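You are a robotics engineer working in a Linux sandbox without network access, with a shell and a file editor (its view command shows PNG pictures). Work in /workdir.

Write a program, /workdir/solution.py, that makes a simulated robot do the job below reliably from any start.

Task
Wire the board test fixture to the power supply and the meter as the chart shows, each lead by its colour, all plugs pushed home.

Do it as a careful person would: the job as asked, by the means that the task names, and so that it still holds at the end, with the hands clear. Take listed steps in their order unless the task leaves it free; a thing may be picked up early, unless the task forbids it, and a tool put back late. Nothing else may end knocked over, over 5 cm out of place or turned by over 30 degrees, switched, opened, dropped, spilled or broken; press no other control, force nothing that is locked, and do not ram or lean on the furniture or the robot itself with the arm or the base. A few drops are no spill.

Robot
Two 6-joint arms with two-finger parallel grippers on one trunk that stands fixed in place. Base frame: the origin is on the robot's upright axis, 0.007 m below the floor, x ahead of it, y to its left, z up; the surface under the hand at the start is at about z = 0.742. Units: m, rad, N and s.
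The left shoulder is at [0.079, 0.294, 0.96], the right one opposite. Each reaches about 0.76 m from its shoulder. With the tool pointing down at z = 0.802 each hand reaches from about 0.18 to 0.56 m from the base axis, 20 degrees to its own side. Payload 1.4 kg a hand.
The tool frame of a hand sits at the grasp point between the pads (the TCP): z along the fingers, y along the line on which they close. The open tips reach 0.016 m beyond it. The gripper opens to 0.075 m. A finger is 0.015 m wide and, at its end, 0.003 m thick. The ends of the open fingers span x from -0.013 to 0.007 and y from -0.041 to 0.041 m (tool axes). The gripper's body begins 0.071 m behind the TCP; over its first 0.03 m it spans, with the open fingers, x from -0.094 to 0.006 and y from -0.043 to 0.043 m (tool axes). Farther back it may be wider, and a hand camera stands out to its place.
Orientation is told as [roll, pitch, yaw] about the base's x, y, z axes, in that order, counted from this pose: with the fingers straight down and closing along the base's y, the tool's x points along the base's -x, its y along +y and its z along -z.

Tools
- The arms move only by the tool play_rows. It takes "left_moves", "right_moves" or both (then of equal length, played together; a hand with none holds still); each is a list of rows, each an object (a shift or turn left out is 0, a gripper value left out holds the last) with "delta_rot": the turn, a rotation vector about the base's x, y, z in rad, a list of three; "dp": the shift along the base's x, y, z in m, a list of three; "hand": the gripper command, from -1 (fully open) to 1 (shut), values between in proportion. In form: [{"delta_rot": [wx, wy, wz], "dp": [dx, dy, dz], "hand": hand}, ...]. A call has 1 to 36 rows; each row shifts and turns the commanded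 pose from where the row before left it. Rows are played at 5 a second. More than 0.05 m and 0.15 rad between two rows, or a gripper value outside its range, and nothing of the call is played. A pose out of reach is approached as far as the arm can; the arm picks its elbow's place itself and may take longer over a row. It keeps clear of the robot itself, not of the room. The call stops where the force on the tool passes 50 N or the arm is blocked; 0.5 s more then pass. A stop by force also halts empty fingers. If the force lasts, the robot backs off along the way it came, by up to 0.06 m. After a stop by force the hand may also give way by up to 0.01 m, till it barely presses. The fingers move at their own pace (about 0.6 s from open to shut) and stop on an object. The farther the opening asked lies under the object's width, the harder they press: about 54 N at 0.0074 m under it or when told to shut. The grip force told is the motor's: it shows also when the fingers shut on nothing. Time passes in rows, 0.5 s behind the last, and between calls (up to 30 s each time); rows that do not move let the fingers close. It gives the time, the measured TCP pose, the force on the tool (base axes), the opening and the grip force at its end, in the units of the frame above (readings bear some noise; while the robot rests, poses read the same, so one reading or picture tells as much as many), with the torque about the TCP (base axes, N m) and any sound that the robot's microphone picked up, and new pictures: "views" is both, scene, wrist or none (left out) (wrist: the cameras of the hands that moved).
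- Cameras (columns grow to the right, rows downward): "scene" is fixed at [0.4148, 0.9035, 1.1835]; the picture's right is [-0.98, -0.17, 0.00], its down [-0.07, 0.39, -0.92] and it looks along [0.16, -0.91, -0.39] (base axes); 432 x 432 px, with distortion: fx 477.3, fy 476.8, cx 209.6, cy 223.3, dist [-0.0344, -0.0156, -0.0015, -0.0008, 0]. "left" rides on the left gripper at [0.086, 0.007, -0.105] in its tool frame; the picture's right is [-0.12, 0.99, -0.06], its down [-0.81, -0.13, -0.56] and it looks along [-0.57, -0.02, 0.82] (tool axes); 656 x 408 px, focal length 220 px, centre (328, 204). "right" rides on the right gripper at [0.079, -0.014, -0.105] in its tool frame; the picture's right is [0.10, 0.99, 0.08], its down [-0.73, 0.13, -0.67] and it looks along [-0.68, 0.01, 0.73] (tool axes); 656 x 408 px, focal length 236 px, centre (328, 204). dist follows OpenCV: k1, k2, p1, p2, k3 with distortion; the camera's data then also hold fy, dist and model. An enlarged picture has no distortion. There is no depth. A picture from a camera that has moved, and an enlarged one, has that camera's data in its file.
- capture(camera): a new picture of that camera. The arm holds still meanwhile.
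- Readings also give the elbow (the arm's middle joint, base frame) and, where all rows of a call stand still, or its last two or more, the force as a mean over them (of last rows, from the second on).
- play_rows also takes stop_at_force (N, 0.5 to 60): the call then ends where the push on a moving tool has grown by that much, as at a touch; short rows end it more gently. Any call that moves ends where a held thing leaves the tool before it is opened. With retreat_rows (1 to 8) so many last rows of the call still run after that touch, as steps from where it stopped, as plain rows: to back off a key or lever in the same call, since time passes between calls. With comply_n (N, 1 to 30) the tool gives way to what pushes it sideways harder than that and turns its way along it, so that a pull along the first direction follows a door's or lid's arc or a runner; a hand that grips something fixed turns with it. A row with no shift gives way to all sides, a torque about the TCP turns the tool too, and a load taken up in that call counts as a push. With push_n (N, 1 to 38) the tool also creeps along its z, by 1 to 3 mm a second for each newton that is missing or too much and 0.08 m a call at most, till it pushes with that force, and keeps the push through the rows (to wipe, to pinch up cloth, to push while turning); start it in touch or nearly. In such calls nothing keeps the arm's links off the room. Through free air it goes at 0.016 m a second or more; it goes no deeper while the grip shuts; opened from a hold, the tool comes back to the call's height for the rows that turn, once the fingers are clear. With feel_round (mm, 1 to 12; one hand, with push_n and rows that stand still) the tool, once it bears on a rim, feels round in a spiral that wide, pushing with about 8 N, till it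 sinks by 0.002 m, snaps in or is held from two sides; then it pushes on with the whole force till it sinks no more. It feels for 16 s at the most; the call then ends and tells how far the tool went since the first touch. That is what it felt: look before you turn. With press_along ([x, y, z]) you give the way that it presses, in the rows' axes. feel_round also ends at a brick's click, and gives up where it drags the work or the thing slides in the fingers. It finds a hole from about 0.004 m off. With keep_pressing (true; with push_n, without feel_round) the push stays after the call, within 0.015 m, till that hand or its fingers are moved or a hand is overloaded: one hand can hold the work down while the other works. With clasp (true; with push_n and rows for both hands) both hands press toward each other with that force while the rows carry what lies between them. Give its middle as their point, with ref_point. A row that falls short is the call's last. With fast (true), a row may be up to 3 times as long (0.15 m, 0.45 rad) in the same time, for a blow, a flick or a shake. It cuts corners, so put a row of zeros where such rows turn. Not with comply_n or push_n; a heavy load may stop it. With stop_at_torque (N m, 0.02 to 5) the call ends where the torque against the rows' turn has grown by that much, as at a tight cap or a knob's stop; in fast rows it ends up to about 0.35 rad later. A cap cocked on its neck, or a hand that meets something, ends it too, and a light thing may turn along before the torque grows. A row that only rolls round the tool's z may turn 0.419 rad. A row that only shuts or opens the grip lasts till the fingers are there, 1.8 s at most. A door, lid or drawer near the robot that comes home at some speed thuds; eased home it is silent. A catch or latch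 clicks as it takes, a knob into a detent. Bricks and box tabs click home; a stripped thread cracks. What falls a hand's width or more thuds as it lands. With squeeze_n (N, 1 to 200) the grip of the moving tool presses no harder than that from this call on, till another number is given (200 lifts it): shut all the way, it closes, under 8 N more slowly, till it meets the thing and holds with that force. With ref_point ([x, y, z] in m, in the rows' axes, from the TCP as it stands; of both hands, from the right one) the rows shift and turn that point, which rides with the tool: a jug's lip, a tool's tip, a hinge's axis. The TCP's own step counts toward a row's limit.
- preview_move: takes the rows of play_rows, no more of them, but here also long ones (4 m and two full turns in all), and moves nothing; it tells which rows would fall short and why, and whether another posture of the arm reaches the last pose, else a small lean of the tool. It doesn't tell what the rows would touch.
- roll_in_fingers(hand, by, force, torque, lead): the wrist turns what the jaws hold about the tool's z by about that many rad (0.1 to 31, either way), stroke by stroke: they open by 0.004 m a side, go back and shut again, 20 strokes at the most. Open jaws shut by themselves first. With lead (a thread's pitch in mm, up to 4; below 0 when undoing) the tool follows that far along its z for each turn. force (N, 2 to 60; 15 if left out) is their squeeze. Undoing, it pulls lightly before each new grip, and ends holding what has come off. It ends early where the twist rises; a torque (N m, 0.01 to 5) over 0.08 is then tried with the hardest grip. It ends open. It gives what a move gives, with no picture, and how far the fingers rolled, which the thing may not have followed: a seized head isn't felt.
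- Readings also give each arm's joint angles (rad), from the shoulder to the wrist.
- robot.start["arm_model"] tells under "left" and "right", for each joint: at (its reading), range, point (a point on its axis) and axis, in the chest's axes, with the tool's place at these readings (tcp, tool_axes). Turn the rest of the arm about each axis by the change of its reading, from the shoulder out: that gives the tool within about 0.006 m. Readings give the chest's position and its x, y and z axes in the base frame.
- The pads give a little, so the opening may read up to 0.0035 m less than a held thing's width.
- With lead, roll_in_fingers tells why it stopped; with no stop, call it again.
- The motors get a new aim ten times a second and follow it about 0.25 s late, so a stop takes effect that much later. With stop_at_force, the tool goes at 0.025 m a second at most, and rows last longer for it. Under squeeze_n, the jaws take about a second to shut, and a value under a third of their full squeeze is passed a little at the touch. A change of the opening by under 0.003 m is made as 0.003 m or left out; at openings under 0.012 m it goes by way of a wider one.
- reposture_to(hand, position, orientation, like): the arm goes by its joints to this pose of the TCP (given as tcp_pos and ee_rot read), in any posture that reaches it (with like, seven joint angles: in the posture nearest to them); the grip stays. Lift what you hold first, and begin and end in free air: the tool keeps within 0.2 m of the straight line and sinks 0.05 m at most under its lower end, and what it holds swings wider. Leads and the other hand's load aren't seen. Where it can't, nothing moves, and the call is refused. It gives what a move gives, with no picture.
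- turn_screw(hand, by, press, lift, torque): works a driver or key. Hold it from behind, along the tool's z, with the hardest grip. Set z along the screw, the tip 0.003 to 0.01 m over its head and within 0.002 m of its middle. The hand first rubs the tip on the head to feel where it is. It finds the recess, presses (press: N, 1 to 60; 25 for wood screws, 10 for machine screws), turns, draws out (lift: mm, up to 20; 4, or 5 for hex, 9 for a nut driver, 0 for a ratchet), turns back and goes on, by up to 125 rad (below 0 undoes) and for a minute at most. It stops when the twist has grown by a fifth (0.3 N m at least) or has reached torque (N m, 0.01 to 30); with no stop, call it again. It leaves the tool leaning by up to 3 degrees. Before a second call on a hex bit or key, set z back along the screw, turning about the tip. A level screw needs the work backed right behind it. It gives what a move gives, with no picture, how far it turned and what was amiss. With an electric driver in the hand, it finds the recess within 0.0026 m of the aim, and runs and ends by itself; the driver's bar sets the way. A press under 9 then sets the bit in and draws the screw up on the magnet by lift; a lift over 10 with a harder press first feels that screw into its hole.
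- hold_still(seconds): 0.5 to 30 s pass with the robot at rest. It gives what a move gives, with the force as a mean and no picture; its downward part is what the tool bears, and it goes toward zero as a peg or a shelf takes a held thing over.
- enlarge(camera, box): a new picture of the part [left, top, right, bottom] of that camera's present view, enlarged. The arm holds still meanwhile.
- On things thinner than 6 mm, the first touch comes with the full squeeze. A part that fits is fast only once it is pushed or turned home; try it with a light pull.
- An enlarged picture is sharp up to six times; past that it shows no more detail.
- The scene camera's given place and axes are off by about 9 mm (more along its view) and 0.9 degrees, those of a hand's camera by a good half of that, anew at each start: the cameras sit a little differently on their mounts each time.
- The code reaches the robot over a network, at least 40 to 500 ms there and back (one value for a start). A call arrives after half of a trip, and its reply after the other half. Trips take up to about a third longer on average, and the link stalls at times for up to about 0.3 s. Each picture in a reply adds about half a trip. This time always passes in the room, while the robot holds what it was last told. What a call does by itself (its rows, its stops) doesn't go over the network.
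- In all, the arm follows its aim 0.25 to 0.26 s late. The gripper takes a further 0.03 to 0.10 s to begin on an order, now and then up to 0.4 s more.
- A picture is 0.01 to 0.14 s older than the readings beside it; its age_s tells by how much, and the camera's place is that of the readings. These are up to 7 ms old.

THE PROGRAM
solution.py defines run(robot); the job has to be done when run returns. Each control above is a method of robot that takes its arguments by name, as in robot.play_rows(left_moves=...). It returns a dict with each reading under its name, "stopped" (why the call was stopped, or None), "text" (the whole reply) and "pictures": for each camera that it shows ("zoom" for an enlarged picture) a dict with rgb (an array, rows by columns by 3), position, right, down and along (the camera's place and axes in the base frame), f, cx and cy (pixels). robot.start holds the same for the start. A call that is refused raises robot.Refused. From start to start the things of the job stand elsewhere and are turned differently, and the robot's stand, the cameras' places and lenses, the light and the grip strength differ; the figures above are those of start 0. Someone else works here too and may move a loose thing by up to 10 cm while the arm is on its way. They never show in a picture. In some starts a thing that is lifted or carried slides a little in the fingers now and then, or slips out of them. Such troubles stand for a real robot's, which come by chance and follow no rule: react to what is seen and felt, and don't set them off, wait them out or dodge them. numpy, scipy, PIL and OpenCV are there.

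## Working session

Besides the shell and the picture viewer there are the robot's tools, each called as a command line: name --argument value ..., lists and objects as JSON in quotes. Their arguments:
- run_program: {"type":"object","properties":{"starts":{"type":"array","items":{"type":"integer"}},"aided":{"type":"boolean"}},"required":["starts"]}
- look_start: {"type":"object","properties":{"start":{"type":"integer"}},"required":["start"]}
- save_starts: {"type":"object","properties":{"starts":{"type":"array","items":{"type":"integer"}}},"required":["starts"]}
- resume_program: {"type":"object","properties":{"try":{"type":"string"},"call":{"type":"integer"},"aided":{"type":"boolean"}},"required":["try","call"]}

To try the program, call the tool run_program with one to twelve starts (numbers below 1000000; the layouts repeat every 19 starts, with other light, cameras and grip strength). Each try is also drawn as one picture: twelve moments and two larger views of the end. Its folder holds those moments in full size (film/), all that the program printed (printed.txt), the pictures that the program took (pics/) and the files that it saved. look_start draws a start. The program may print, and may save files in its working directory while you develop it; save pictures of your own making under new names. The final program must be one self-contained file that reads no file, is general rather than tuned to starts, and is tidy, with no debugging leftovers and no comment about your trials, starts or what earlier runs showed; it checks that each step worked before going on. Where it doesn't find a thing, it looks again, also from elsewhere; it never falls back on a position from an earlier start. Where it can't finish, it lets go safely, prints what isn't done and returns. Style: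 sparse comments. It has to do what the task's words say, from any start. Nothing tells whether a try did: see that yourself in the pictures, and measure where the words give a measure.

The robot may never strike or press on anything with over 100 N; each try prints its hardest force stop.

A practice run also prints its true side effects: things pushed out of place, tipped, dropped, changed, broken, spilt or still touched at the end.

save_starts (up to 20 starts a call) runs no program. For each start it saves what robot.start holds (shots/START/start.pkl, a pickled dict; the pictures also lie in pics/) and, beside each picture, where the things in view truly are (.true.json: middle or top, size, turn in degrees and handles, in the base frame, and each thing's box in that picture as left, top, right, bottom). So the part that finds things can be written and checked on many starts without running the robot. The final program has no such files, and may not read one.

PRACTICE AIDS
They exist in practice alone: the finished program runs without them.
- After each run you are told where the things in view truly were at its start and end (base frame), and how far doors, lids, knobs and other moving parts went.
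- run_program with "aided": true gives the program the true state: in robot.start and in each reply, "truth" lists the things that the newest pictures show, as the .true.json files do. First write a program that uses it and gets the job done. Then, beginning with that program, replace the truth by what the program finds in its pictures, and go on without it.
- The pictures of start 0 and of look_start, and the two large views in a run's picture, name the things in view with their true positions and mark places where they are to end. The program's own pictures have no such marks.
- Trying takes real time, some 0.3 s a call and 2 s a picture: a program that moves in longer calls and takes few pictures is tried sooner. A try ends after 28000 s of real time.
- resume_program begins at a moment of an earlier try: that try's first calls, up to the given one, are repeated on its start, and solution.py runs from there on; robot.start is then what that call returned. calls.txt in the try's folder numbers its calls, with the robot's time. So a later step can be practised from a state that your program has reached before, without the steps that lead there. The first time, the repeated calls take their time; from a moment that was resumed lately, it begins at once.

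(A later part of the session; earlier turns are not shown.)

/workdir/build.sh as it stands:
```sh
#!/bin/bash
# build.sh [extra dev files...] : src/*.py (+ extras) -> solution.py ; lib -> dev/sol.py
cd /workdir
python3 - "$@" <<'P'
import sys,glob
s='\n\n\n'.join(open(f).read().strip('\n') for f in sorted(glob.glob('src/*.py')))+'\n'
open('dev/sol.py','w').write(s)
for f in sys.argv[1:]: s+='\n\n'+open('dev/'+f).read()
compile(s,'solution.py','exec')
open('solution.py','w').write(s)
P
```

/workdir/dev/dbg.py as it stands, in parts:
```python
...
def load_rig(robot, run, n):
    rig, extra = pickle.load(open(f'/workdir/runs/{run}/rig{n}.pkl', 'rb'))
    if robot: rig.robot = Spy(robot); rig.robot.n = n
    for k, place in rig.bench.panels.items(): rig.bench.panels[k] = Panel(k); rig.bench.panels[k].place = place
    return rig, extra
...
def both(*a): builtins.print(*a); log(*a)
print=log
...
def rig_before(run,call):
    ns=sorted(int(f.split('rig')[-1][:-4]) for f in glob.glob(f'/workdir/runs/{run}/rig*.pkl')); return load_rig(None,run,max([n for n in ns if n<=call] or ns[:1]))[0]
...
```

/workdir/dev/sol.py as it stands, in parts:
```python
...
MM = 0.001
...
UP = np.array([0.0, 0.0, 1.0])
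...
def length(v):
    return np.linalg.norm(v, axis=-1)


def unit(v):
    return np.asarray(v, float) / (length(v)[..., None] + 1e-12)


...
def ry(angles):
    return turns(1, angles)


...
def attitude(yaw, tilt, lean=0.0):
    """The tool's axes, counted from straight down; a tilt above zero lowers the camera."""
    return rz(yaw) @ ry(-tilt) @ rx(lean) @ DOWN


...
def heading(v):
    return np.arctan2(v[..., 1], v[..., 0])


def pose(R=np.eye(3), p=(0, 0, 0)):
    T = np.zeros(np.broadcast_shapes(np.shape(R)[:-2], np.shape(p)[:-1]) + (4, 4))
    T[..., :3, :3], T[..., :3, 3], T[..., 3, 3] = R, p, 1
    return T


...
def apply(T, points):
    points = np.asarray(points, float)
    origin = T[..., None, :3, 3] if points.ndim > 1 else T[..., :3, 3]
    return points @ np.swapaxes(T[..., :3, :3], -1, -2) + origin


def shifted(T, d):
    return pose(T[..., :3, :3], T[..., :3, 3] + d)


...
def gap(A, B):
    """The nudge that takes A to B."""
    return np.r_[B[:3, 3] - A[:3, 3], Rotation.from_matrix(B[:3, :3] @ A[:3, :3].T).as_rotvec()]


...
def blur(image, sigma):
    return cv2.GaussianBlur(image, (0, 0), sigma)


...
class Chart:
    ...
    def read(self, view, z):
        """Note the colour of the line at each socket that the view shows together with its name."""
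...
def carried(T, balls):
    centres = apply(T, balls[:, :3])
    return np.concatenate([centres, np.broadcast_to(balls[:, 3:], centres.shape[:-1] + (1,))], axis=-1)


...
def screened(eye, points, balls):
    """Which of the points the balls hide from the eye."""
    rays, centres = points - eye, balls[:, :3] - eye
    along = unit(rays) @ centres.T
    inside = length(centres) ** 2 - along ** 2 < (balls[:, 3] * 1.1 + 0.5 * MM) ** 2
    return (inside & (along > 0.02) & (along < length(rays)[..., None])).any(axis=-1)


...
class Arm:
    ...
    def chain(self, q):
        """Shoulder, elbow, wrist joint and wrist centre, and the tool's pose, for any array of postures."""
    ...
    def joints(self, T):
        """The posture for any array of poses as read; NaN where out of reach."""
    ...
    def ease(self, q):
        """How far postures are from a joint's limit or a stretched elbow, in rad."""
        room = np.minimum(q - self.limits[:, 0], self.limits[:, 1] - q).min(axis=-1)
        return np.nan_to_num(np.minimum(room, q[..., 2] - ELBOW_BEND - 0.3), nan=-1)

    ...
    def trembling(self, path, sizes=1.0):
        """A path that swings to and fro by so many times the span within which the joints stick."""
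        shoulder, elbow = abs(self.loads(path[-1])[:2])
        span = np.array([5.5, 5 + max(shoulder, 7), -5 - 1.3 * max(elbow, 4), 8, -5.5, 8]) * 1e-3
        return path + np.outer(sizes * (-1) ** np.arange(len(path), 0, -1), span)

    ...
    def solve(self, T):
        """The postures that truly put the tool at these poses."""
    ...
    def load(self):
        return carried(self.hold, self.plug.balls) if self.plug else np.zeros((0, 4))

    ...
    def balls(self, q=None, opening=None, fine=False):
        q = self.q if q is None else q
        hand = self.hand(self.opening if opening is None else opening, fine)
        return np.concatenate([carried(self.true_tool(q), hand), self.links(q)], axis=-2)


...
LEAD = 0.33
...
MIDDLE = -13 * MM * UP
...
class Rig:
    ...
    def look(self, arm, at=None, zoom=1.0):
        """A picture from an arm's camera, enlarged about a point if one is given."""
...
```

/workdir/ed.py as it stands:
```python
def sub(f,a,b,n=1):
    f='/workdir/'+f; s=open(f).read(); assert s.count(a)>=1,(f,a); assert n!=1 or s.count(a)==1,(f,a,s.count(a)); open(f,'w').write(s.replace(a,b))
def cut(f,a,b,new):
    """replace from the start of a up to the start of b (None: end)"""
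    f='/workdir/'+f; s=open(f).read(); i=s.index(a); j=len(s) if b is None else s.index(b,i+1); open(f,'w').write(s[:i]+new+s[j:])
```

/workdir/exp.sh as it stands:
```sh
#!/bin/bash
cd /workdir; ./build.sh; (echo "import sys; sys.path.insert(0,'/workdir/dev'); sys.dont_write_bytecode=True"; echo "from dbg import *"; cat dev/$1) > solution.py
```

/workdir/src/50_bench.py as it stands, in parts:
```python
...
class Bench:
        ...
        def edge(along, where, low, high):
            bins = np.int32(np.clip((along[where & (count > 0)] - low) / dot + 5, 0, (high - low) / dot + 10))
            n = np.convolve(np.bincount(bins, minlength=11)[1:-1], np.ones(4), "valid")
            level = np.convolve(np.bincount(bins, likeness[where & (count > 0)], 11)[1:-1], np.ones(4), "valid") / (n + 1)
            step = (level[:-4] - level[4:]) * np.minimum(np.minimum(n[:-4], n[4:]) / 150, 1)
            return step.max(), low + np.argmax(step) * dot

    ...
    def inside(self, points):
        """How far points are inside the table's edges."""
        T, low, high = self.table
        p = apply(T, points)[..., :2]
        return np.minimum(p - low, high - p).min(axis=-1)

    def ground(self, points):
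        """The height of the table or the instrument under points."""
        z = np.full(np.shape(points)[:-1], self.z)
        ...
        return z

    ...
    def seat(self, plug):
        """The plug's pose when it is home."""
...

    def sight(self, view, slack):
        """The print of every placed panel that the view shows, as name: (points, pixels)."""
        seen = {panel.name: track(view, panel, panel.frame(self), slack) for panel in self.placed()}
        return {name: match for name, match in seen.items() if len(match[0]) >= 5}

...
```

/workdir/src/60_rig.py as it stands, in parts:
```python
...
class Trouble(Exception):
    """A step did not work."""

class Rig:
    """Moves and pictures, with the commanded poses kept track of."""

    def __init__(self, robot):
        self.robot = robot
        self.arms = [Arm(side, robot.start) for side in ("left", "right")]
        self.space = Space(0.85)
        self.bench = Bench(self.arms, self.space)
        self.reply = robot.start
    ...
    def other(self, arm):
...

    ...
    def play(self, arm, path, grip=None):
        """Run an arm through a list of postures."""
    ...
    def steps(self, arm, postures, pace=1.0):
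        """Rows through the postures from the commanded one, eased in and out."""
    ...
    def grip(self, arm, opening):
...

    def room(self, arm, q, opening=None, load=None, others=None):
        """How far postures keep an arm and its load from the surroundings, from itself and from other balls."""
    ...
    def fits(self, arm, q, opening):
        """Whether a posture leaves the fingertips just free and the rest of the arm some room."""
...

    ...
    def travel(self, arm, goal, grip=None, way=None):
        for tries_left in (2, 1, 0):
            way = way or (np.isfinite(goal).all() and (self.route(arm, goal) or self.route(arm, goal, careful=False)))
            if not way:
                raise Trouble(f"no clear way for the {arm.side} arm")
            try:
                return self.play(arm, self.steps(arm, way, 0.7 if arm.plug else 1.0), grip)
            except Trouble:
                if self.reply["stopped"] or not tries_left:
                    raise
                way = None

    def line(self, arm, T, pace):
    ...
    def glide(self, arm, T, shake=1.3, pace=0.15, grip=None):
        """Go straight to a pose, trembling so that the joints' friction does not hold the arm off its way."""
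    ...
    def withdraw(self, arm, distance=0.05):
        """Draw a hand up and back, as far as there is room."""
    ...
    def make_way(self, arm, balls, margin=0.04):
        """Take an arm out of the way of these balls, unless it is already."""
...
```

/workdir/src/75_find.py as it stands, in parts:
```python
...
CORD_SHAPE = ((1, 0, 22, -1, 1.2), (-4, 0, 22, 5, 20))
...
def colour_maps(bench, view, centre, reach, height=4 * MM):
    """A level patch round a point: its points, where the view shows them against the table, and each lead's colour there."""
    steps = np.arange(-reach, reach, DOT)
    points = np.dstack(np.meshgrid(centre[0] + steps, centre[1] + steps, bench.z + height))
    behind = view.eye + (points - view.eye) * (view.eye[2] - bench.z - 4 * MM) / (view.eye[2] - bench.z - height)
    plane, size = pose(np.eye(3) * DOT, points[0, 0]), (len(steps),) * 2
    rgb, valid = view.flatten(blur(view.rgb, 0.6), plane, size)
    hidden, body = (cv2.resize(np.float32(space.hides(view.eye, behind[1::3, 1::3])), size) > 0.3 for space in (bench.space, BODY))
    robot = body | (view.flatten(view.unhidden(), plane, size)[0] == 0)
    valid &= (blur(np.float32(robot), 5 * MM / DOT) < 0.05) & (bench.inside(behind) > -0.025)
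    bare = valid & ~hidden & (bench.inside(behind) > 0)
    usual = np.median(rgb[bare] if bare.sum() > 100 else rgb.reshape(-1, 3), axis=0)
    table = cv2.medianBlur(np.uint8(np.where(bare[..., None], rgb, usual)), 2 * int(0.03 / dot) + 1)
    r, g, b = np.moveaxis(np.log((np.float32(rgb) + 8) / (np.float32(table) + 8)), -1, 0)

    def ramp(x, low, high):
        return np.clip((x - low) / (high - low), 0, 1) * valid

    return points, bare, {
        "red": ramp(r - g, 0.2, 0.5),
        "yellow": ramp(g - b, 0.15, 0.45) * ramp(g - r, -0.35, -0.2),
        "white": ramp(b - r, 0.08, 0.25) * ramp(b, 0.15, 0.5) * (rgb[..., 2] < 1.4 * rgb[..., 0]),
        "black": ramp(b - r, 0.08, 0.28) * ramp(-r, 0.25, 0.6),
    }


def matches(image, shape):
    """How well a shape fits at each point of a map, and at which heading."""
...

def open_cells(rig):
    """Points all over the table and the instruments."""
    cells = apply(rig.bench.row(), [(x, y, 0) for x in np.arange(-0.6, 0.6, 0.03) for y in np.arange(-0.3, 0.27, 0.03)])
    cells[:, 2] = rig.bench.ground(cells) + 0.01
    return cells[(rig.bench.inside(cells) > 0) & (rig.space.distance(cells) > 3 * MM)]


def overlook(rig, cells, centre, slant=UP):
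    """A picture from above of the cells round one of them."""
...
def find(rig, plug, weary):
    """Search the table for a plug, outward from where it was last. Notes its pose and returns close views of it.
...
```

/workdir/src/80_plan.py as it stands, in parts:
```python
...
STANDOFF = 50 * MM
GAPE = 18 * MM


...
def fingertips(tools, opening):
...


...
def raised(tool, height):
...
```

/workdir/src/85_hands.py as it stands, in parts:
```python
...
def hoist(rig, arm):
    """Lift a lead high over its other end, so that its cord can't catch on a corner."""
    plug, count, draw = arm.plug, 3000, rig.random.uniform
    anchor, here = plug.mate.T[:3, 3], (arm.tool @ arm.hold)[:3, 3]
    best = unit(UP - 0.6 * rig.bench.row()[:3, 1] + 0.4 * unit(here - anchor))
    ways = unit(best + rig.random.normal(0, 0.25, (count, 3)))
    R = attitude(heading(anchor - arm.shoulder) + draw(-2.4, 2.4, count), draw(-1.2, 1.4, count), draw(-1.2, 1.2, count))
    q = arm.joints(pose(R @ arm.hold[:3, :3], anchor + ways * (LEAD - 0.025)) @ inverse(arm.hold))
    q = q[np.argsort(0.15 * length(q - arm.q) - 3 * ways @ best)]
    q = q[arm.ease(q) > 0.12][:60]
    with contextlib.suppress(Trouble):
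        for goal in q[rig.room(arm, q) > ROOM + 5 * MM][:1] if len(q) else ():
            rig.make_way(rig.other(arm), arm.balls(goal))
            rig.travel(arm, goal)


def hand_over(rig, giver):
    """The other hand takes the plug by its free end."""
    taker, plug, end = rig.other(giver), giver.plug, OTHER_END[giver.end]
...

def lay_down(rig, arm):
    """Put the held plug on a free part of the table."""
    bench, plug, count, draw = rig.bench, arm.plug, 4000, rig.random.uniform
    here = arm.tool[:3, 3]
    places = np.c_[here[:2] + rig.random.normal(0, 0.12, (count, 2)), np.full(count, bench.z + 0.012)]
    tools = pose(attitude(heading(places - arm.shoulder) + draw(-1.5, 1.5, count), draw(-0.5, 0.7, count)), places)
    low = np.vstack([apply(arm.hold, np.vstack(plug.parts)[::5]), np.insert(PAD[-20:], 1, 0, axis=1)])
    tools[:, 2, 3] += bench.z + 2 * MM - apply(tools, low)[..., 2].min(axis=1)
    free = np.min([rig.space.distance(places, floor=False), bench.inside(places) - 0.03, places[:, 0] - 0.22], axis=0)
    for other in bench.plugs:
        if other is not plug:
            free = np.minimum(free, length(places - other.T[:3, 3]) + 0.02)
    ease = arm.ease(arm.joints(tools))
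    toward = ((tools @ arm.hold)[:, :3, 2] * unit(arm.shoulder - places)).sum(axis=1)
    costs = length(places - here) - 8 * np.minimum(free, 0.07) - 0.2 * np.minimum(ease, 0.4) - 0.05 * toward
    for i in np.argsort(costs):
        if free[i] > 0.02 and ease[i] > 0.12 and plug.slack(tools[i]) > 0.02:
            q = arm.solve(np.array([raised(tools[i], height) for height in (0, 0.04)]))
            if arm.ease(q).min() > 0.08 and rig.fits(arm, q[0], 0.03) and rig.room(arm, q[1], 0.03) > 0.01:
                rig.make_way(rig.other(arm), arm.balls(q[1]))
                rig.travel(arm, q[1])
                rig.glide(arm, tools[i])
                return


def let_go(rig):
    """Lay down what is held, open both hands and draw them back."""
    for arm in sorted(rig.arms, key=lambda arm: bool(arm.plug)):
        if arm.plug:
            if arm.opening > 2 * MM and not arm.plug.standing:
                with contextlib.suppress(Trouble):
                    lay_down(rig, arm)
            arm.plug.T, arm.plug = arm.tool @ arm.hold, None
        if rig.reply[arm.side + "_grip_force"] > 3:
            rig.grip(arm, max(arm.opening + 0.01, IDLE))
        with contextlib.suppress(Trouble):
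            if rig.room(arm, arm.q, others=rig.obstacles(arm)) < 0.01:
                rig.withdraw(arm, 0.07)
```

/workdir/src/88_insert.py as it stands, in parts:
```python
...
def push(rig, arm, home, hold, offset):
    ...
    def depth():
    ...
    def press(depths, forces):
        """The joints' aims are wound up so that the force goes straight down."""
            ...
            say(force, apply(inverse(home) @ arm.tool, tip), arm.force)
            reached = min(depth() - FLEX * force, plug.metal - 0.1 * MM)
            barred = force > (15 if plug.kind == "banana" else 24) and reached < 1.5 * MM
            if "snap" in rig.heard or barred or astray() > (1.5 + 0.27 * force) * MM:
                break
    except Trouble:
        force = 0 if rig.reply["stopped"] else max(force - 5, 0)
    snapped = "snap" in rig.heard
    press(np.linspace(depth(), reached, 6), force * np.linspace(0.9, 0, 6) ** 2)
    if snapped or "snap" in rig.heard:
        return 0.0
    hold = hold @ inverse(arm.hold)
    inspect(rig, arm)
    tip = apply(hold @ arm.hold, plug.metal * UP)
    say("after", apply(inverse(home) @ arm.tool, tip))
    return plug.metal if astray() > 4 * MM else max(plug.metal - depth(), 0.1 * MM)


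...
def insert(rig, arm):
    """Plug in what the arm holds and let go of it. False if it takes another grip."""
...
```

View /workdir/v/a.png

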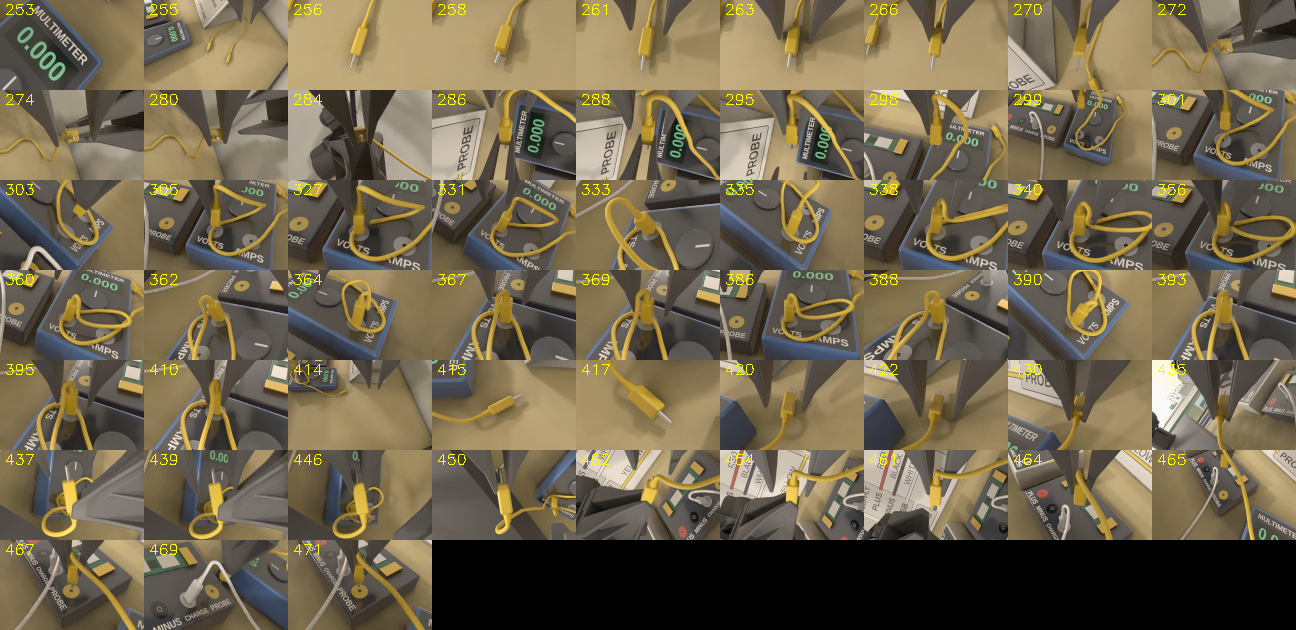

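```bash
cd /workdir; sed -i 's|int(0.03 / dot) + 1|int(0.03 / DOT) + 1|' src/75_find.py; ./build.sh; cd dev; python3 - < /tmp/a.py
```

```text
032_start42 1w 0 | 27w 5 | 40y 0 | 60y 0 | 73b 59 | 77b 0 | 102b 123 | 115r 0 | 132r 0 1.1
032_start44 1w 0 | 24w 61 | 38y 6 | 62y 0 | 84b 0 | 89b 0 | 116b 0 | 141r 6 | 162r 0 0.7
033_start38 1w 0 | 79w 0 | 107w 0 | 135b 0 | 152b 0 | 168r 0 | 195r 0 | 221y 0 | 255y 0 0.8
033_start39 1w 0 | 22w 0 | 45y 0 | 62y 0 | 82b 0 | 97b 0 | 110r 0 | 127r 2019 0.9
033_start40 1w 0 | 43w 449 | 57r 17 | 79r 0 | 96y 12 | 117y 0 | 160b 0 | 248y 177 0.8
033_start60 1w 0 | 22w 0 | 39b 0 | 93b 124 | 110r 0 | 134r 0 | 152r 244 | 196r 423 | 215y 0 | 236y 0 | 247y 0 0.7
036_start43 3w 1 | 128y 0 | 166y 0 | 185b 0 | 204b 478 | 217r 0 | 260r 43 1.1
036_start45 4w 0 | 27w 0 | 47r 0 | 64r 0 | 77b 16 | 96b 0 | 111y 0 | 135y 0 0.7
036_start46 1w 0 | 16w 0 | 31r 0 | 52r 0 | 56r 0 | 71b 0 | 91b 0 | 105y 0 | 122y 0 1.0
036_start47 3w 0 | 31w 7 | 48b 13 | 65b 232 | 85y 2 | 176y 0 | 235r 0 | 240r 0 | 244r 0 | 261r 0 | 286r 0 1.0
```

View /workdir/v/a.png

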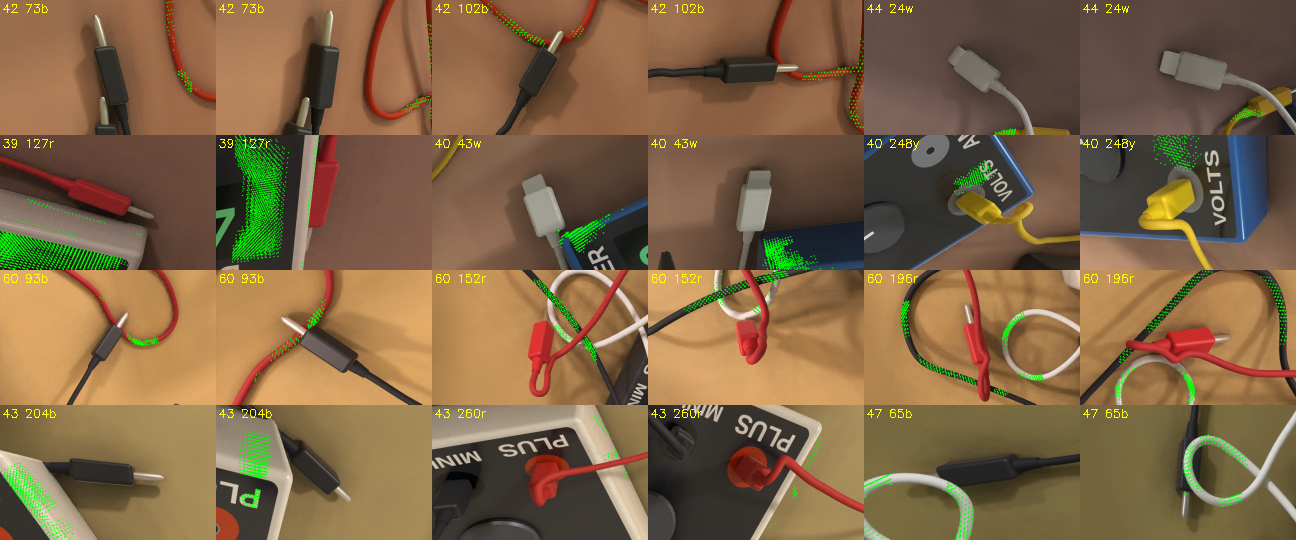

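```bash
cd /workdir; cat > /tmp/p.py <<'E'
import sys; sys.path.insert(0,'/workdir')
from ed import *
F='src/75_find.py'
sub(F,"bare = valid & ~hidden & (bench.inside(behind) > 0)","bare = valid & ~hidden & (bench.inside(behind) > 0) & (bench.ground(behind) == bench.z)")
F='src/60_rig.py'
sub(F,'''class Rig:''','''class Snag(Trouble):
    """A lead has caught on something."""


class Rig:''')
sub(F,'''                return self.play(arm, self.steps(arm, way, 0.7 if arm.plug else 1.0), grip)
            except Trouble:
                if self.reply["stopped"] or not tries_left:
                    raise
                way = None
''','''                return self.tow(arm, way) if arm.plug else self.play(arm, self.steps(arm, way), grip)
            except Trouble as trouble:
                if self.reply["stopped"] or not tries_left or isinstance(trouble, Snag):
                    raise
                way = None

    def hindered(self, arm):
        """Whether something holds a hand back, more than the joints' friction does."""
        if length((arm.aim - arm.read)[:3, 2]) > 0.032:
            self.play(arm, arm.trembling([arm.joints(arm.aim)] * 5, np.array([1.3, 1.2, 1, 0.8, 0])))
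            say("hindered", gap(arm.aim, arm.read))
        return length((arm.aim - arm.read)[:3, 2]) > 0.032

    def tow(self, arm, way):
        """Carry a lead a little at a time, and go back if it drags at something."""
        rows = np.array([arm.joints(arm.aim)] + self.steps(arm, way, 0.7))
        gone = np.r_[0, np.cumsum(length(np.diff(arm.chain(rows)[1][:, :3, 3], axis=0)))]
        for leg in np.split(np.arange(1, len(rows)), np.flatnonzero(np.diff(gone[1:] // 0.045)) + 1):
            self.play(arm, rows[leg])
            if self.hindered(arm) and gone[leg[-1]] > 0.045:
                self.play(arm, rows[(gone > gone[leg[-1]] - 0.075) & (gone <= gone[leg[-1]])][::-1])
                raise Snag("the lead has caught on something")
''')
F='src/85_hands.py'
sub(F,"anchor + ways * (LEAD - 0.025))","anchor + ways * (plug.tether - 0.025))")
sub(F,'''            rig.make_way(rig.other(arm), arm.balls(goal))
            rig.travel(arm, goal)
''','''            rig.make_way(rig.other(arm), arm.balls(goal))
            try:
                rig.travel(arm, goal)
            except Snag:
                plug.tether = max(length(arm.tool[:3, 3] - anchor), min(plug.tether, rig.bench.stretch(plug)))
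''')
cut(F,'def lay_down','    tools = pose(attitude(heading(places','''def lay_down(rig, arm, here):
    """Put what is held on a free part of the table near a point."""
    bench, plug, count, draw = rig.bench, arm.plug, 6000, rig.random.uniform
    places = np.c_[here[:2] + rig.random.normal(0, 0.14, (count, 2)), np.full(count, bench.z + 0.012)]
''')
sub(F,"lay_down(rig, arm)\n","lay_down(rig, arm, arm.tool[:3, 3])\n")
sub(F,'''def let_go(rig):''','''def cord_grips(rig, plug, spot):
    """Arms and poses for gripping the plug's cord where it lies free near a spot, the best first."""
    bench, cells, count, draw = rig.bench, open_cells(rig), 4000, rig.random.uniform
    cells = cells[(bench.inside(cells) > 0.04) & (cells[:, 0] > 0.2)]
    centre = cells[np.argmin(length(cells - spot))]
    points, bare, maps = colour_maps(bench, overlook(rig, cells, centre), centre, 0.25)
    own = maps.pop(plug.colour)
    scores, angles = matches(own * bare, CORD_SHAPE)
    good = (scores > 0.3) & (scores >= cv2.dilate(scores, np.ones((3, 3))) - 0.1) & (blur(sum(maps.values()) * bare, 7) < 0.06)
    if not good.any():
        return
    picks = rig.random.integers(good.sum(), size=count)
    places, yaws = points[good][picks], angles[good][picks] + np.pi * (np.arange(count) % 2)
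    tools = pose(attitude(yaws + draw(-0.2, 0.2, count), draw(-0.7, 0.6, count), draw(-0.08, 0.08, count)), places)
    tips = fingertips(tools, 0)
    tools = shifted(tools, np.c_[(places - tips.mean(axis=1))[:, :2], bench.z - tips[..., 2].min(axis=1)])
    options = [(cost, i, arm) for arm in rig.arms for ease in [arm.ease(arm.joints(tools))] for i, cost in enumerate(
        10 * length(places - spot) - scores[good][picks] + 0.03 / np.clip(ease, 0.01, 0.4) + tools[:, 2, 2]) if ease[i] > 0.08]
    for _, i, arm in sorted(options, key=lambda option: option[0]):
        q = arm.solve(np.array([raised(tools[i], height) for height in (4 * MM, 0.05)]))
        if arm.ease(q).min() > 0.06 and rig.fits(arm, q[0], CORD_GAPE) and rig.room(arm, q[1], CORD_GAPE) > 6 * MM:
            yield arm, tools[i]


def haul(rig, plug, lost):
    """Draw a plug into the open by its cord. A lost one is taken to hang over the table's front edge."""
    bench, anchor, row = rig.bench, plug.mate.T[:3, 3], rig.bench.row()
    spot = (anchor - row[:3, 1] * bench.inside(anchor)) * [1, 1, 0] + bench.z * UP if lost else plug.T[:3, 3]
    arm, tool = next(cord_grips(rig, plug, spot), (None, None))
    if arm is None:
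        raise Trouble("neither the plug nor its cord can be got at")
    above = arm.solve(raised(tool, 0.05))
    rig.make_way(rig.other(arm), arm.balls(above))
    rig.travel(arm, above, CORD_GAPE)
    rig.glide(arm, shifted(tool, -2.5 * MM * UP), 2)
    rig.grip(arm, 0)
    say("cord", arm.opening, arm.side, tool[:3, 3], spot)
    if not MM < arm.opening < 5 * MM:
        raise Trouble("the fingers did not close on the cord")
    arm.plug, arm.hold = plug, pose(ry(np.pi / 2), (0.01, 0, 0.01))
    plug.tether = length(tool[:3, 3] - anchor) + 0.06 if plug.mate.standing else 2 * LEAD
    clearing = min(apply(row, [[-0.33, 0, 0], [0.33, 0, 0]]), key=lambda place: length(place - spot))
    rig.withdraw(arm)
    if lost:
        hoist(rig, arm)
    pull = row[:3, 1] * (0.64 - plug.tether) if lost else unit(clearing - spot) * (length(tool[:3, 3] - spot) + 0.09)
    lay_down(rig, arm, spot + pull)
    plug.T, arm.plug = pose(plug.T[:3, :3], spot + 0.09 * unit(arm.tool[:3, 3] - spot)), None


def let_go(rig):''')
sub('src/80_plan.py','GAPE = 18 * MM\n','GAPE, CORD_GAPE = 18 * MM, 32 * MM\n')
sub('src/50_bench.py','''    def sight(self''','''    def stretch(self, plug):
        """How far from the lead's other end a plug has to go on the way to its socket."""
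        return length((self.seat(plug) - plug.mate.T)[:3, 3] + 0.1 * UP) + 0.02

    def sight(self''')
F='src/88_insert.py'
sub(F,'''    press(np.linspace(depth(), reached, 6), force * np.linspace(0.9, 0, 6) ** 2)
''','''    with contextlib.suppress(Trouble):
        press(np.linspace(depth(), reached, 6), force * np.linspace(0.9, 0, 6) ** 2)
''')
E
python3 /tmp/p.py; cat > dev/e15.py <<'E'
def run(robot):
    run,n,i=('036_start43',114,1) if robot.start['t']<400 else ('036_start47',385,5)
    rig,_=load_rig(robot,run,n); plug=rig.bench.plugs[i]
    def tr(x):
        T=robot.capture(camera='scene')['truth']; both(x,[(t['name'][-7:],np.round(t['centre'],3).tolist()) for t in T if plug.colour in t['name']])
    for k in range(2):
        try: haul(rig,plug,True)
        except Trouble as e: both(e)
        tr('laid'); both([a.tool[:3,3] for a in rig.arms],plug.tether); let_go(rig); tr('free')
        try: find(rig,plug,False); both('found',plug.T[:3,3]); break
        except Trouble as e: both(e)
E
./exp.sh e15.py
```

```text
(no output)
```

resume_program --try "036_start43" --call 114 --aided true

```text
start 43: the program ran to its end; ended at 540 s after 114 calls; force stops 0; side effects: none; picture: runs/040_start43/film.png
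truly, at the start (base frame, m): red test lead middle [0.537, 0.452, 0.73]; red plug middle [0.444, 0.412, 0.733], turned 50.0 degrees; red plug middle [0.393, 0.448, 0.733], turned 103.0 degrees; black test lead middle [0.523, 0.316, 0.73]; black plug middle [0.394, 0.293, 0.733], turned 81.0 degrees; black plug middle [0.392, 0.347, 0.733], turned 80.0 degrees; white test lead middle [0.352, -0.337, 0.73]; white plug middle [0.217, -0.291, 0.732], turned 54.0 degrees; white plug middle [0.31, -0.208, 0.732], turned 58.0 degrees; yellow test lead middle [0.59, -0.233, 0.73]; yellow plug middle [0.494, -0.32, 0.733], turned 129.0 degrees; yellow plug middle [0.455, -0.239, 0.733], turned 137.0 degrees; bench power supply middle [0.351, 0.189, 0.755], turned -95.0 degrees; bench meter middle [0.335, -0.142, 0.751], turned -94.0 degrees; board test fixture middle [0.321, 0.009, 0.746], turned -92.0 degrees; wiring chart middle [0.603, 0.047, 0.869], turned -98.0 degrees
truly, at the end (base frame, m): red test lead middle [0.537, 0.452, 0.73]; red plug middle [0.444, 0.412, 0.733], turned 50.0 degrees; red plug middle [0.393, 0.448, 0.733], turned 103.0 degrees; black test lead middle [0.523, 0.316, 0.73]; black plug middle [0.394, 0.293, 0.733], turned 81.0 degrees; black plug middle [0.392, 0.347, 0.733], turned 80.0 degrees; white test lead middle [0.172, -0.071, 0.71]; white plug middle [0.291, -0.01, 0.773], turned 177.0 degrees; yellow test lead middle [0.59, -0.233, 0.73]; yellow plug middle [0.455, -0.239, 0.733], turned 137.0 degrees; bench power supply middle [0.351, 0.189, 0.755], turned -95.0 degrees; board test fixture middle [0.321, 0.009, 0.746], turned -92.0 degrees; bench meter middle [0.336, -0.141, 0.751], turned -95.0 degrees; wiring chart middle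 [0.603, 0.047, 0.869], turned -98.0 degrees
the fingers did not close on the cord
laid [('st lead', [0.172, -0.071, 0.71]), ('te plug', [0.115, -0.09, 0.515]), ('te plug', [0.291, -0.01, 0.773])]
[array([ 0.2418, -0.0578,  0.746 ]), array([ 0.3303, -0.1547,  1.1338])] 0.33
free [('st lead', [0.172, -0.071, 0.71]), ('te plug', [0.116, -0.087, 0.513]), ('te plug', [0.291, -0.01, 0.773])]
could not find the plug
the fingers did not close on the cord
laid [('st lead', [0.172, -0.071, 0.71]), ('te plug', [0.116, -0.087, 0.513]), ('te plug', [0.291, -0.01, 0.773])]
[array([0.3438, 0.2967, 0.8844]), array([ 0.2502, -0.1978,  0.7454])] 0.33
free [('st lead', [0.172, -0.071, 0.71]), ('te plug', [0.116, -0.087, 0.513]), ('te plug', [0.291, -0.01, 0.773])]
could not find the plug
```

resume_program --try "036_start47" --call 385 --aided true

```text
start 47: the program ran to its end; ended at 1005 s after 82 calls; force stops 0; side effects: none; picture: runs/041_start47/film.png
truly, at the start (base frame, m): red test lead middle [0.519, 0.383, 0.742]; red plug middle [0.394, 0.343, 0.745], turned 95.0 degrees; red plug middle [0.39, 0.385, 0.745], turned 117.0 degrees; black test lead middle [0.51, 0.293, 0.743]; black plug middle [0.43, 0.195, 0.745], turned 138.0 degrees; black plug middle [0.407, 0.218, 0.745], turned 118.0 degrees; white test lead middle [0.686, -0.307, 0.742]; white plug middle [0.544, -0.296, 0.744], turned 84.0 degrees; white plug middle [0.584, -0.282, 0.743], turned 104.0 degrees; yellow test lead middle [0.454, -0.364, 0.742]; yellow plug middle [0.327, -0.361, 0.745], turned 96.0 degrees; yellow plug middle [0.327, -0.329, 0.745], turned 90.0 degrees; bench power supply middle [0.558, 0.178, 0.766], turned -104.0 degrees; board test fixture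 middle [0.494, -0.018, 0.757], turned -92.0 degrees; bench meter middle [0.574, -0.181, 0.762], turned -96.0 degrees
truly, at the end (base frame, m): red test lead middle [0.519, 0.383, 0.742]; red plug middle [0.394, 0.343, 0.745], turned 95.0 degrees; red plug middle [0.39, 0.385, 0.745], turned 117.0 degrees; black test lead middle [0.405, 0.169, 0.808]; black plug middle [0.431, 0.068, 0.781], turned 120.0 degrees; black plug middle [0.501, 0.187, 0.8], turned 6.0 degrees; white test lead middle [0.387, 0.143, 0.8]; white plug middle [0.487, 0.15, 0.803], turned 161.0 degrees; white plug middle [0.403, 0.04, 0.785], turned 139.0 degrees; yellow test lead middle [0.382, -0.165, 0.768]; yellow plug middle [0.528, -0.154, 0.792], turned -83.0 degrees; board test fixture middle [0.439, 0.034, 0.757], turned -131.0 degrees; bench meter middle [0.574, -0.181, 0.762], turned -96.0 degrees; bench power supply middle [0.545, 0.173, 0.766], turned -109.0 degrees; wiring chart middle [0.797, -0.037, 0.864], turned -82.0 degrees
the fingers did not close on the cord
laid [('st lead', [0.383, -0.172, 0.763]), ('ow plug', [0.528, -0.154, 0.792])]
[array([0.511 , 0.0325, 0.9785]), array([ 0.3468, -0.175 ,  0.7544])] 0.33
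free [('st lead', [0.382, -0.165, 0.768]), ('ow plug', [0.528, -0.154, 0.792])]
could not find the plug
the fingers did not close on the cord
laid [('st lead', [0.382, -0.165, 0.768]), ('ow plug', [0.528, -0.154, 0.792])]
[array([0.4815, 0.1536, 0.9393]), array([ 0.3603, -0.1675,  0.7548])] 0.33
free [('st lead', [0.382, -0.165, 0.768]), ('ow plug', [0.528, -0.154, 0.792])]
found [ 0.531  -0.1524  0.7787]
```

```bash
cd /workdir; grep -h 'cord' runs/04[01]*/log.txt; tail -4 runs/041*/log.txt; head -8 runs/041*/times.txt; head -8 runs/040*/times.txt; python3 - <<'E'
import cv2,glob,numpy as np
ims=[cv2.imread(sorted(f for f in glob.glob(f'/workdir/runs/{r}/pics/*.png') if 'zoom' in f)[0]) for r in ('040_start43','041_start47')]
cv2.imwrite('/workdir/v/a.png',np.hstack([cv2.resize(i,(656,408)) for i in ims]))
E
```

```text
    cord 0.0 left [ 0.2407 -0.0569  0.7458] [ 0.1327 -0.0045  0.7288]
the fingers did not close on the cord
    cord 0.0 right [ 0.2493 -0.197   0.7454] [ 0.1327 -0.0045  0.7288]
the fingers did not close on the cord
    cord 0.0 right [ 0.3441 -0.1757  0.755 ] [ 0.2884 -0.1775  0.7388]
the fingers did not close on the cord
    cord 0.0 right [ 0.3588 -0.1672  0.7552] [ 0.2898 -0.188   0.7388]
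the fingers did not close on the cord
  40 best yellow d [ 0.5 -0.7  0.7] [-1.2 -0.8 -0.3] q [0.64 0.68 0.41]
  41 best yellow d [ 0.1 -0.6  1.1] [-0.1  0.  -0.4] q [0.65 0.68 0.38]
  42 best yellow d [ 0.  -0.  -0.1] [-0.1  0.   0.4] q [0.64 0.7  0.38]
found [ 0.531  -0.1524  0.7787]
386 play_rows cpu 0.1 real 1.0 sim 1.9 overlook>face>travel r 5 [  4 -22  23  -1 -10   4]
387 enlarge cpu 0.0 real 0.6 sim 0.0 haul>cord_grips>overlook 
388 play_rows cpu 0.3 real 1.1 sim 2.7 _run_code>haul>travel r 6 [  4 -16  26 -15   6  12]
389 play_rows cpu 0.0 real 5.5 sim 4.3 _run_code>haul>glide r 18 [ 0  1  8 -5 -2  0]
390 play_rows cpu 0.0 real 2.4 sim 1.6 _run_code>haul>grip r 3 [ 0  1  1  0  0 -1]
391 play_rows cpu 0.0 real 2.5 sim 1.9 _run_code>let_go>grip r 3 [ 0  1  1  0  0 -1]
392 play_rows cpu 0.0 real 3.6 sim 2.5 let_go>withdraw>glide r 9 [  0 -13   9  -8   0  -2]
393 play_rows cpu 0.1 real 1.0 sim 2.6 overlook>face>travel r 7 [ -5  -1   0  -3  10 -12]
115 play_rows cpu 0.1 real 1.1 sim 1.9 overlook>face>travel r 6 [ 6 10 -2  4 -8 10]
116 enlarge cpu 0.0 real 0.6 sim 0.0 haul>cord_grips>overlook 
117 play_rows cpu 1.5 real 1.8 sim 4.0 haul>make_way>travel r 8 [ -1 -12   8  -4   6   7]
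118 play_rows cpu 0.2 real 2.7 sim 5.3 _run_code>haul>travel l 22 [  1  16   3 -18  11   4]
119 play_rows cpu 0.0 real 4.6 sim 4.3 _run_code>haul>glide l 18 [  0   2  10 -19   0   0]
120 play_rows cpu 0.0 real 2.5 sim 1.5 _run_code>haul>grip l 3 [1 0 1 2 0 1]
121 play_rows cpu 0.0 real 2.6 sim 1.7 _run_code>let_go>grip l 3 [0 0 3 1 0 3]
122 play_rows cpu 0.0 real 3.9 sim 2.4 let_go>withdraw>glide l 9 [ -2 -20   0   7   0  -2]
```

View /workdir/v/a.png

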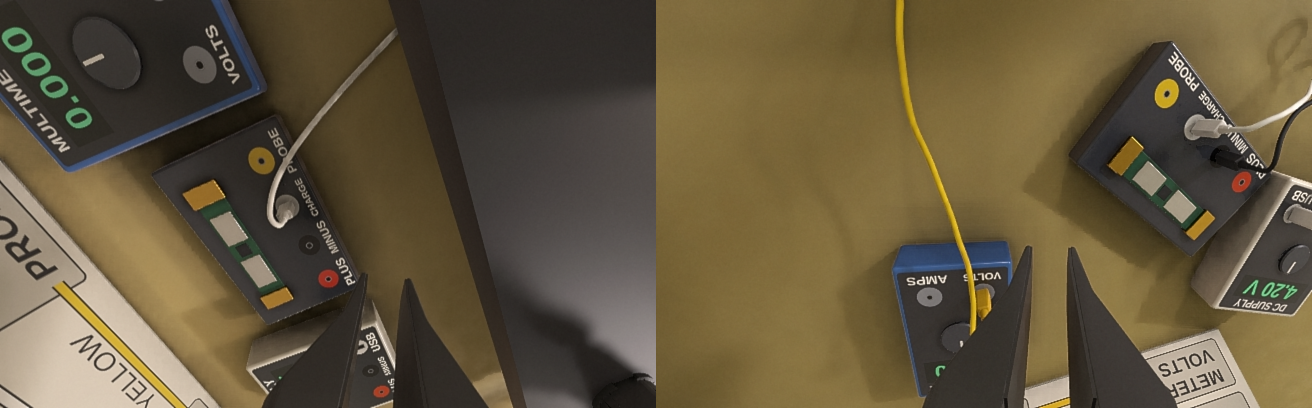

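```bash
cd /workdir; grep -n -B6 -A4 'plugged = ' src/75_find.py; cd dev; python3 - <<'E'
from dbg import *
rig=rig_before('036_start47',385)
for i in (40,41,42):
    name,c,s,vs,T0,T,q=pickle.load(open(f'/workdir/runs/041_start47/fit{i:03d}.pkl','rb')); m=apply(T,MIDDLE)
    p=rig.bench.plugs[5]; print(p,T[:3,2],m,rig.bench.ground(m),p.mate.standing,length(m-apply(p.mate.T,2*MIDDLE)))
E
```

```text
159-            break
160-    rise = apply(T, end.parts[0])[:, 2].min() - rig.bench.ground(apply(T, MIDDLE))
161-    if abs(T[2, :2]).max() > np.cos(7 * DEG) and abs(rise) < 0.013:
162-        T = shifted(T, first * (np.clip(rise, -MM, MM) - rise) / first[2])
163-    middle = apply(T, MIDDLE)
164-    aloft = middle[2] > rig.bench.z + 0.012
165:    plugged = (abs(T[2, 2]) > 0.9 and rig.bench.ground(middle) > rig.bench.z
166-               or plug.mate.standing and length(middle - apply(plug.mate.T, 2 * MIDDLE)) < 0.025)
167-    return (end, T, views) if score > (0.54 if aloft else least) and not plugged else None
168-
169-
yellow lead to fixture PROBE [-0.6401  0.7517  0.1585] [ 0.5401 -0.1627  0.7759] 0.7801708437558224 True 0.0336404215593955
yellow lead to fixture PROBE [-0.6392  0.7527  0.1578] [ 0.5392 -0.1622  0.7766] 0.7801708437558224 True 0.03263346144126366
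yellow lead to fixture PROBE [-0.6382  0.7536  0.1571] [ 0.5393 -0.1622  0.7766] 0.7801708437558224 True 0.0326267533371795
```

```bash
cd /workdir; cat > /tmp/p.py <<'E'
import sys; sys.path.insert(0,'/workdir')
from ed import *
F='src/75_find.py'
cut(F,'''    middle = apply(T, MIDDLE)
    aloft''','def open_cells','''    middle, mate = apply(T, MIDDLE), carried(plug.mate.T, plug.mate.balls + [0, 0, 0, 4 * MM])
    aloft, ground = middle[2] > rig.bench.z + 0.012, rig.bench.ground(middle)
    plugged = (ground > rig.bench.z and (abs(T[2, 2]) > 0.9 or middle[2] < ground)
               or plug.mate.standing and all(screened(view.eye, 2 * middle - view.eye, mate) for view in views))
    return (end, T, views) if score > (0.54 if aloft else least) and not plugged else None


''')
F='src/85_hands.py'
sub(F,'''    if not MM < arm.opening < 5 * MM:
''','''    if arm.opening > 4 * MM:
''')
s=open('/workdir/dev/e15.py').read()
s=s.replace("        try: find(rig,plug,False)","        overlook(rig,open_cells(rig),plug.mate.T[:3,3]-[.06,0,.03]); return\n        try: find(rig,plug,False)")
s=s.replace("    for k in range(2):","""    h=sol.hoist
    def hh(rig,arm): rig.look(arm); h(rig,arm); rig.look(arm); tr('hoisted'); both(arm.tool[:3,3])
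    sol.hoist=hh
    for k in range(2):""")
open('/workdir/dev/e15.py','w').write(s)
E
python3 /tmp/p.py; ./exp.sh e15.py
```

```text
(no output)
```

resume_program --try "036_start43" --call 114 --aided true

```text
start 43: the program ran to its end; ended at 288 s after 21 calls; force stops 0; side effects: none; picture: runs/042_start43/film.png
truly, at the start (base frame, m): red test lead middle [0.537, 0.452, 0.73]; red plug middle [0.444, 0.412, 0.733], turned 50.0 degrees; red plug middle [0.393, 0.448, 0.733], turned 103.0 degrees; black test lead middle [0.523, 0.316, 0.73]; black plug middle [0.394, 0.293, 0.733], turned 81.0 degrees; black plug middle [0.392, 0.347, 0.733], turned 80.0 degrees; white test lead middle [0.352, -0.337, 0.73]; white plug middle [0.217, -0.291, 0.732], turned 54.0 degrees; white plug middle [0.31, -0.208, 0.732], turned 58.0 degrees; yellow test lead middle [0.59, -0.233, 0.73]; yellow plug middle [0.494, -0.32, 0.733], turned 129.0 degrees; yellow plug middle [0.455, -0.239, 0.733], turned 137.0 degrees; bench power supply middle [0.351, 0.189, 0.755], turned -95.0 degrees; bench meter middle [0.335, -0.142, 0.751], turned -94.0 degrees; board test fixture middle [0.321, 0.009, 0.746], turned -92.0 degrees; wiring chart middle [0.603, 0.047, 0.869], turned -98.0 degrees
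truly, at the end (base frame, m): red test lead middle [0.537, 0.452, 0.73]; red plug middle [0.444, 0.412, 0.733], turned 50.0 degrees; red plug middle [0.393, 0.448, 0.733], turned 103.0 degrees; black test lead middle [0.523, 0.316, 0.73]; black plug middle [0.394, 0.293, 0.733], turned 81.0 degrees; black plug middle [0.392, 0.347, 0.733], turned 80.0 degrees; white test lead middle [0.163, -0.028, 0.711]; white plug middle [0.29, -0.01, 0.773], turned 177.0 degrees; yellow test lead middle [0.59, -0.233, 0.73]; yellow plug middle [0.494, -0.32, 0.733], turned 129.0 degrees; yellow plug middle [0.455, -0.239, 0.733], turned 137.0 degrees; board test fixture middle [0.321, 0.009, 0.746], turned -92.0 degrees; bench meter middle [0.335, -0.142, 0.751], turned -94.0 degrees; bench power supply middle [0.351, 0.189, 0.755], turned -95.0 degrees; wiring chart middle [0.603, 0.047, 0.869], turned -98.0 degrees
hoisted [('st lead', [0.17, -0.044, 0.767]), ('te plug', [0.29, -0.01, 0.773])]
[ 0.229  -0.0167  0.8405]
laid [('st lead', [0.17, -0.044, 0.767]), ('te plug', [0.29, -0.01, 0.773])]
[array([ 0.229 , -0.0167,  0.8405]), array([ 0.33  , -0.155 ,  1.1337])] 0.1263570249980716
free [('st lead', [0.164, -0.021, 0.713]), ('te plug', [0.29, -0.01, 0.773])]
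```

resume_program --try "036_start47" --call 385 --aided true

```text
start 47: the program ran to its end; ended at 859 s after 29 calls; force stops 0; side effects: none; picture: runs/043_start47/film.png
truly, at the start (base frame, m): red test lead middle [0.519, 0.383, 0.742]; red plug middle [0.394, 0.343, 0.745], turned 95.0 degrees; red plug middle [0.39, 0.385, 0.745], turned 117.0 degrees; black test lead middle [0.51, 0.293, 0.743]; black plug middle [0.43, 0.195, 0.745], turned 138.0 degrees; black plug middle [0.407, 0.218, 0.745], turned 118.0 degrees; white test lead middle [0.686, -0.307, 0.742]; white plug middle [0.544, -0.296, 0.744], turned 84.0 degrees; white plug middle [0.584, -0.282, 0.743], turned 104.0 degrees; yellow test lead middle [0.454, -0.364, 0.742]; yellow plug middle [0.327, -0.361, 0.745], turned 96.0 degrees; yellow plug middle [0.327, -0.329, 0.745], turned 90.0 degrees; bench power supply middle [0.558, 0.178, 0.766], turned -104.0 degrees; board test fixture middle [0.494, -0.018, 0.757], turned -92.0 degrees; bench meter middle [0.574, -0.181, 0.762], turned -96.0 degrees
truly, at the end (base frame, m): red test lead middle [0.519, 0.383, 0.742]; red plug middle [0.394, 0.343, 0.745], turned 95.0 degrees; black test lead middle [0.405, 0.169, 0.808]; black plug middle [0.431, 0.068, 0.781], turned 120.0 degrees; black plug middle [0.501, 0.187, 0.8], turned 6.0 degrees; white test lead middle [0.387, 0.143, 0.8]; white plug middle [0.487, 0.15, 0.803], turned 161.0 degrees; white plug middle [0.403, 0.04, 0.785], turned 139.0 degrees; yellow test lead middle [0.548, -0.116, 0.789]; yellow plug middle [0.404, -0.133, 0.745], turned -104.0 degrees; yellow plug middle [0.502, -0.163, 0.792], turned -73.0 degrees; bench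 meter middle [0.551, -0.181, 0.762], turned -85.0 degrees; board test fixture middle [0.439, 0.034, 0.757], turned -131.0 degrees; bench power supply middle [0.545, 0.173, 0.766], turned -109.0 degrees; wiring chart middle [0.797, -0.037, 0.864], turned -82.0 degrees
hoisted [('st lead', [0.404, -0.166, 0.898]), ('ow plug', [0.323, -0.155, 0.762]), ('ow plug', [0.5, -0.166, 0.792])]
[ 0.3817 -0.1575  0.9387]
the lead has caught on something
laid [('st lead', [0.528, -0.104, 0.831]), ('ow plug', [0.406, -0.133, 0.745]), ('ow plug', [0.502, -0.163, 0.792])]
[array([0.3397, 0.1556, 1.0011]), array([ 0.5582, -0.0804,  0.8507])] 0.25097225806302803
free [('st lead', [0.548, -0.116, 0.789]), ('ow plug', [0.404, -0.133, 0.745]), ('ow plug', [0.502, -0.163, 0.792])]
```

```bash
cd /workdir; grep -h 'cord\|hindered' runs/04[23]*/log.txt; cut -d' ' -f1,9- runs/043*/times.txt; cut -d' ' -f1,9- runs/042*/times.txt; python3 - <<'E'
import cv2,glob,numpy as np
rows=[]
for r in ('042_start43','043_start47'):
    fs=[f for f in sorted(glob.glob(f'/workdir/runs/{r}/pics/*.png'),key=lambda f:int(f.split('/')[-1].split('_')[0])) if 'scene' not in f][-3:]
    rows.append(np.hstack([cv2.resize(cv2.imread(f),(440,274))[::-1,::-1] for f in fs]))
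cv2.imwrite('/workdir/v/a.png',np.vstack(rows))
E
```

```text
    cord 0.0 left [ 0.2407 -0.0569  0.7458] [ 0.1327 -0.0045  0.7288]
    hindered [  3.8   9.3 -11.4  41.3  -4.4  11.7]
    hindered [  4.9   1.2  -8.9  16.8 -26.   -4.1]
    cord 0.0 right [ 0.3441 -0.1758  0.755 ] [ 0.2884 -0.1775  0.7388]
    hindered [ -7.5  -7.2  -3.9 -18.9  35.  -11.9]
386 overlook>face>travel r 5 [  3 -28  33  -7 -11   2]
387 haul>cord_grips>overlook 
388 _run_code>haul>travel r 6 [ -3 -18  27 -15   5   9]
389 _run_code>haul>glide r 18 [ 0  3  8 -6 -2  2]
390 _run_code>haul>grip r 3 [ 0  1  2 -3 -3  0]
391 haul>withdraw>glide r* 7 [  0 -18  -2  -2   2  -4]
392 _run_code>haul>hh 
393 hoist>travel>tow r* 2 [ -7 -14  -3  -5 -10   0]
394 hoist>travel>tow r* 2 [ -6 -15  -3   1 -11   1]
395 hoist>travel>tow r* 1 [ -5 -15 -10  10 -13  -1]
396 hoist>travel>tow r* 2 [  0 -20 -15  19 -13   4]
397 _run_code>haul>hh 
398 lay_down>make_way>travel l 11 [ -7 -15  25  -3   2   9]
399 lay_down>travel>tow r* 2 [  1   7  -5  -9   2 -11]
400 lay_down>travel>tow r* 1 [ 4 10 -8 -7  6 -9]
401 lay_down>travel>tow r* 2 [  5   9   0 -11   9 -13]
402 lay_down>travel>tow r* 1 [  6  11  -9  -8   9 -13]
403 lay_down>travel>tow r* 2 [  4  18 -18  -4   9 -13]
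404 lay_down>travel>tow r* 1 [  5  17 -18  -8  12  -8]
405 lay_down>travel>tow r* 2 [  8  11 -14 -39  -3 -13]
406 travel>tow>hindered r* 5 [  4   3  -7 -36  -5  -5]
407 lay_down>travel>tow r* 4 [ -5 -16  19   6 -14   4]
408 _run_code>let_go>grip r 3 [ -3 -17  13   0 -10   1]
409 let_go>withdraw>glide r 9 [-2 -5 -8  2  1 -3]
410 overlook>face>travel r 10 [ -3 -27  18  -6 -12   9]
411 _run_module_as_main>_run_code>overlook 
115 overlook>face>travel r 6 [ 6 10 -2  4 -8 10]
116 haul>cord_grips>overlook 
117 haul>make_way>travel r 8 [  0 -12   9  -6  10  17]
118 _run_code>haul>travel l 22 [  0  16   4 -18   7   0]
119 _run_code>haul>glide l 18 [  0   2   8 -20   0  -1]
120 _run_code>haul>grip l 3 [ 1  0  3 -3  0  4]
121 haul>withdraw>glide l* 7 [ -1 -21   1   5   1   0]
122 _run_code>haul>hh 
123 hoist>travel>tow l* 2 [ 14 -32  -6   0 -12   4]
124 travel>tow>hindered l* 5 [  9 -22  -8  -1 -23  -2]
125 hoist>travel>tow l* 3 [ -6 -29  10  27 -38 -11]
126 travel>tow>hindered l* 5 [  0 -18  -3  21 -31   1]
127 hoist>travel>tow l* 2 [ -5 -22   1  42 -26  -4]
128 _run_code>haul>hh 
129 _run_code>let_go>grip l 3 [ -4 -21   0  22 -21   0]
130 overlook>make_way>travel l 19 [-15  -9 -20  10  -1   5]
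131 overlook>face>travel r 9 [  6  16  17 -13 -13   9]
132 _run_module_as_main>_run_code>overlook 
```

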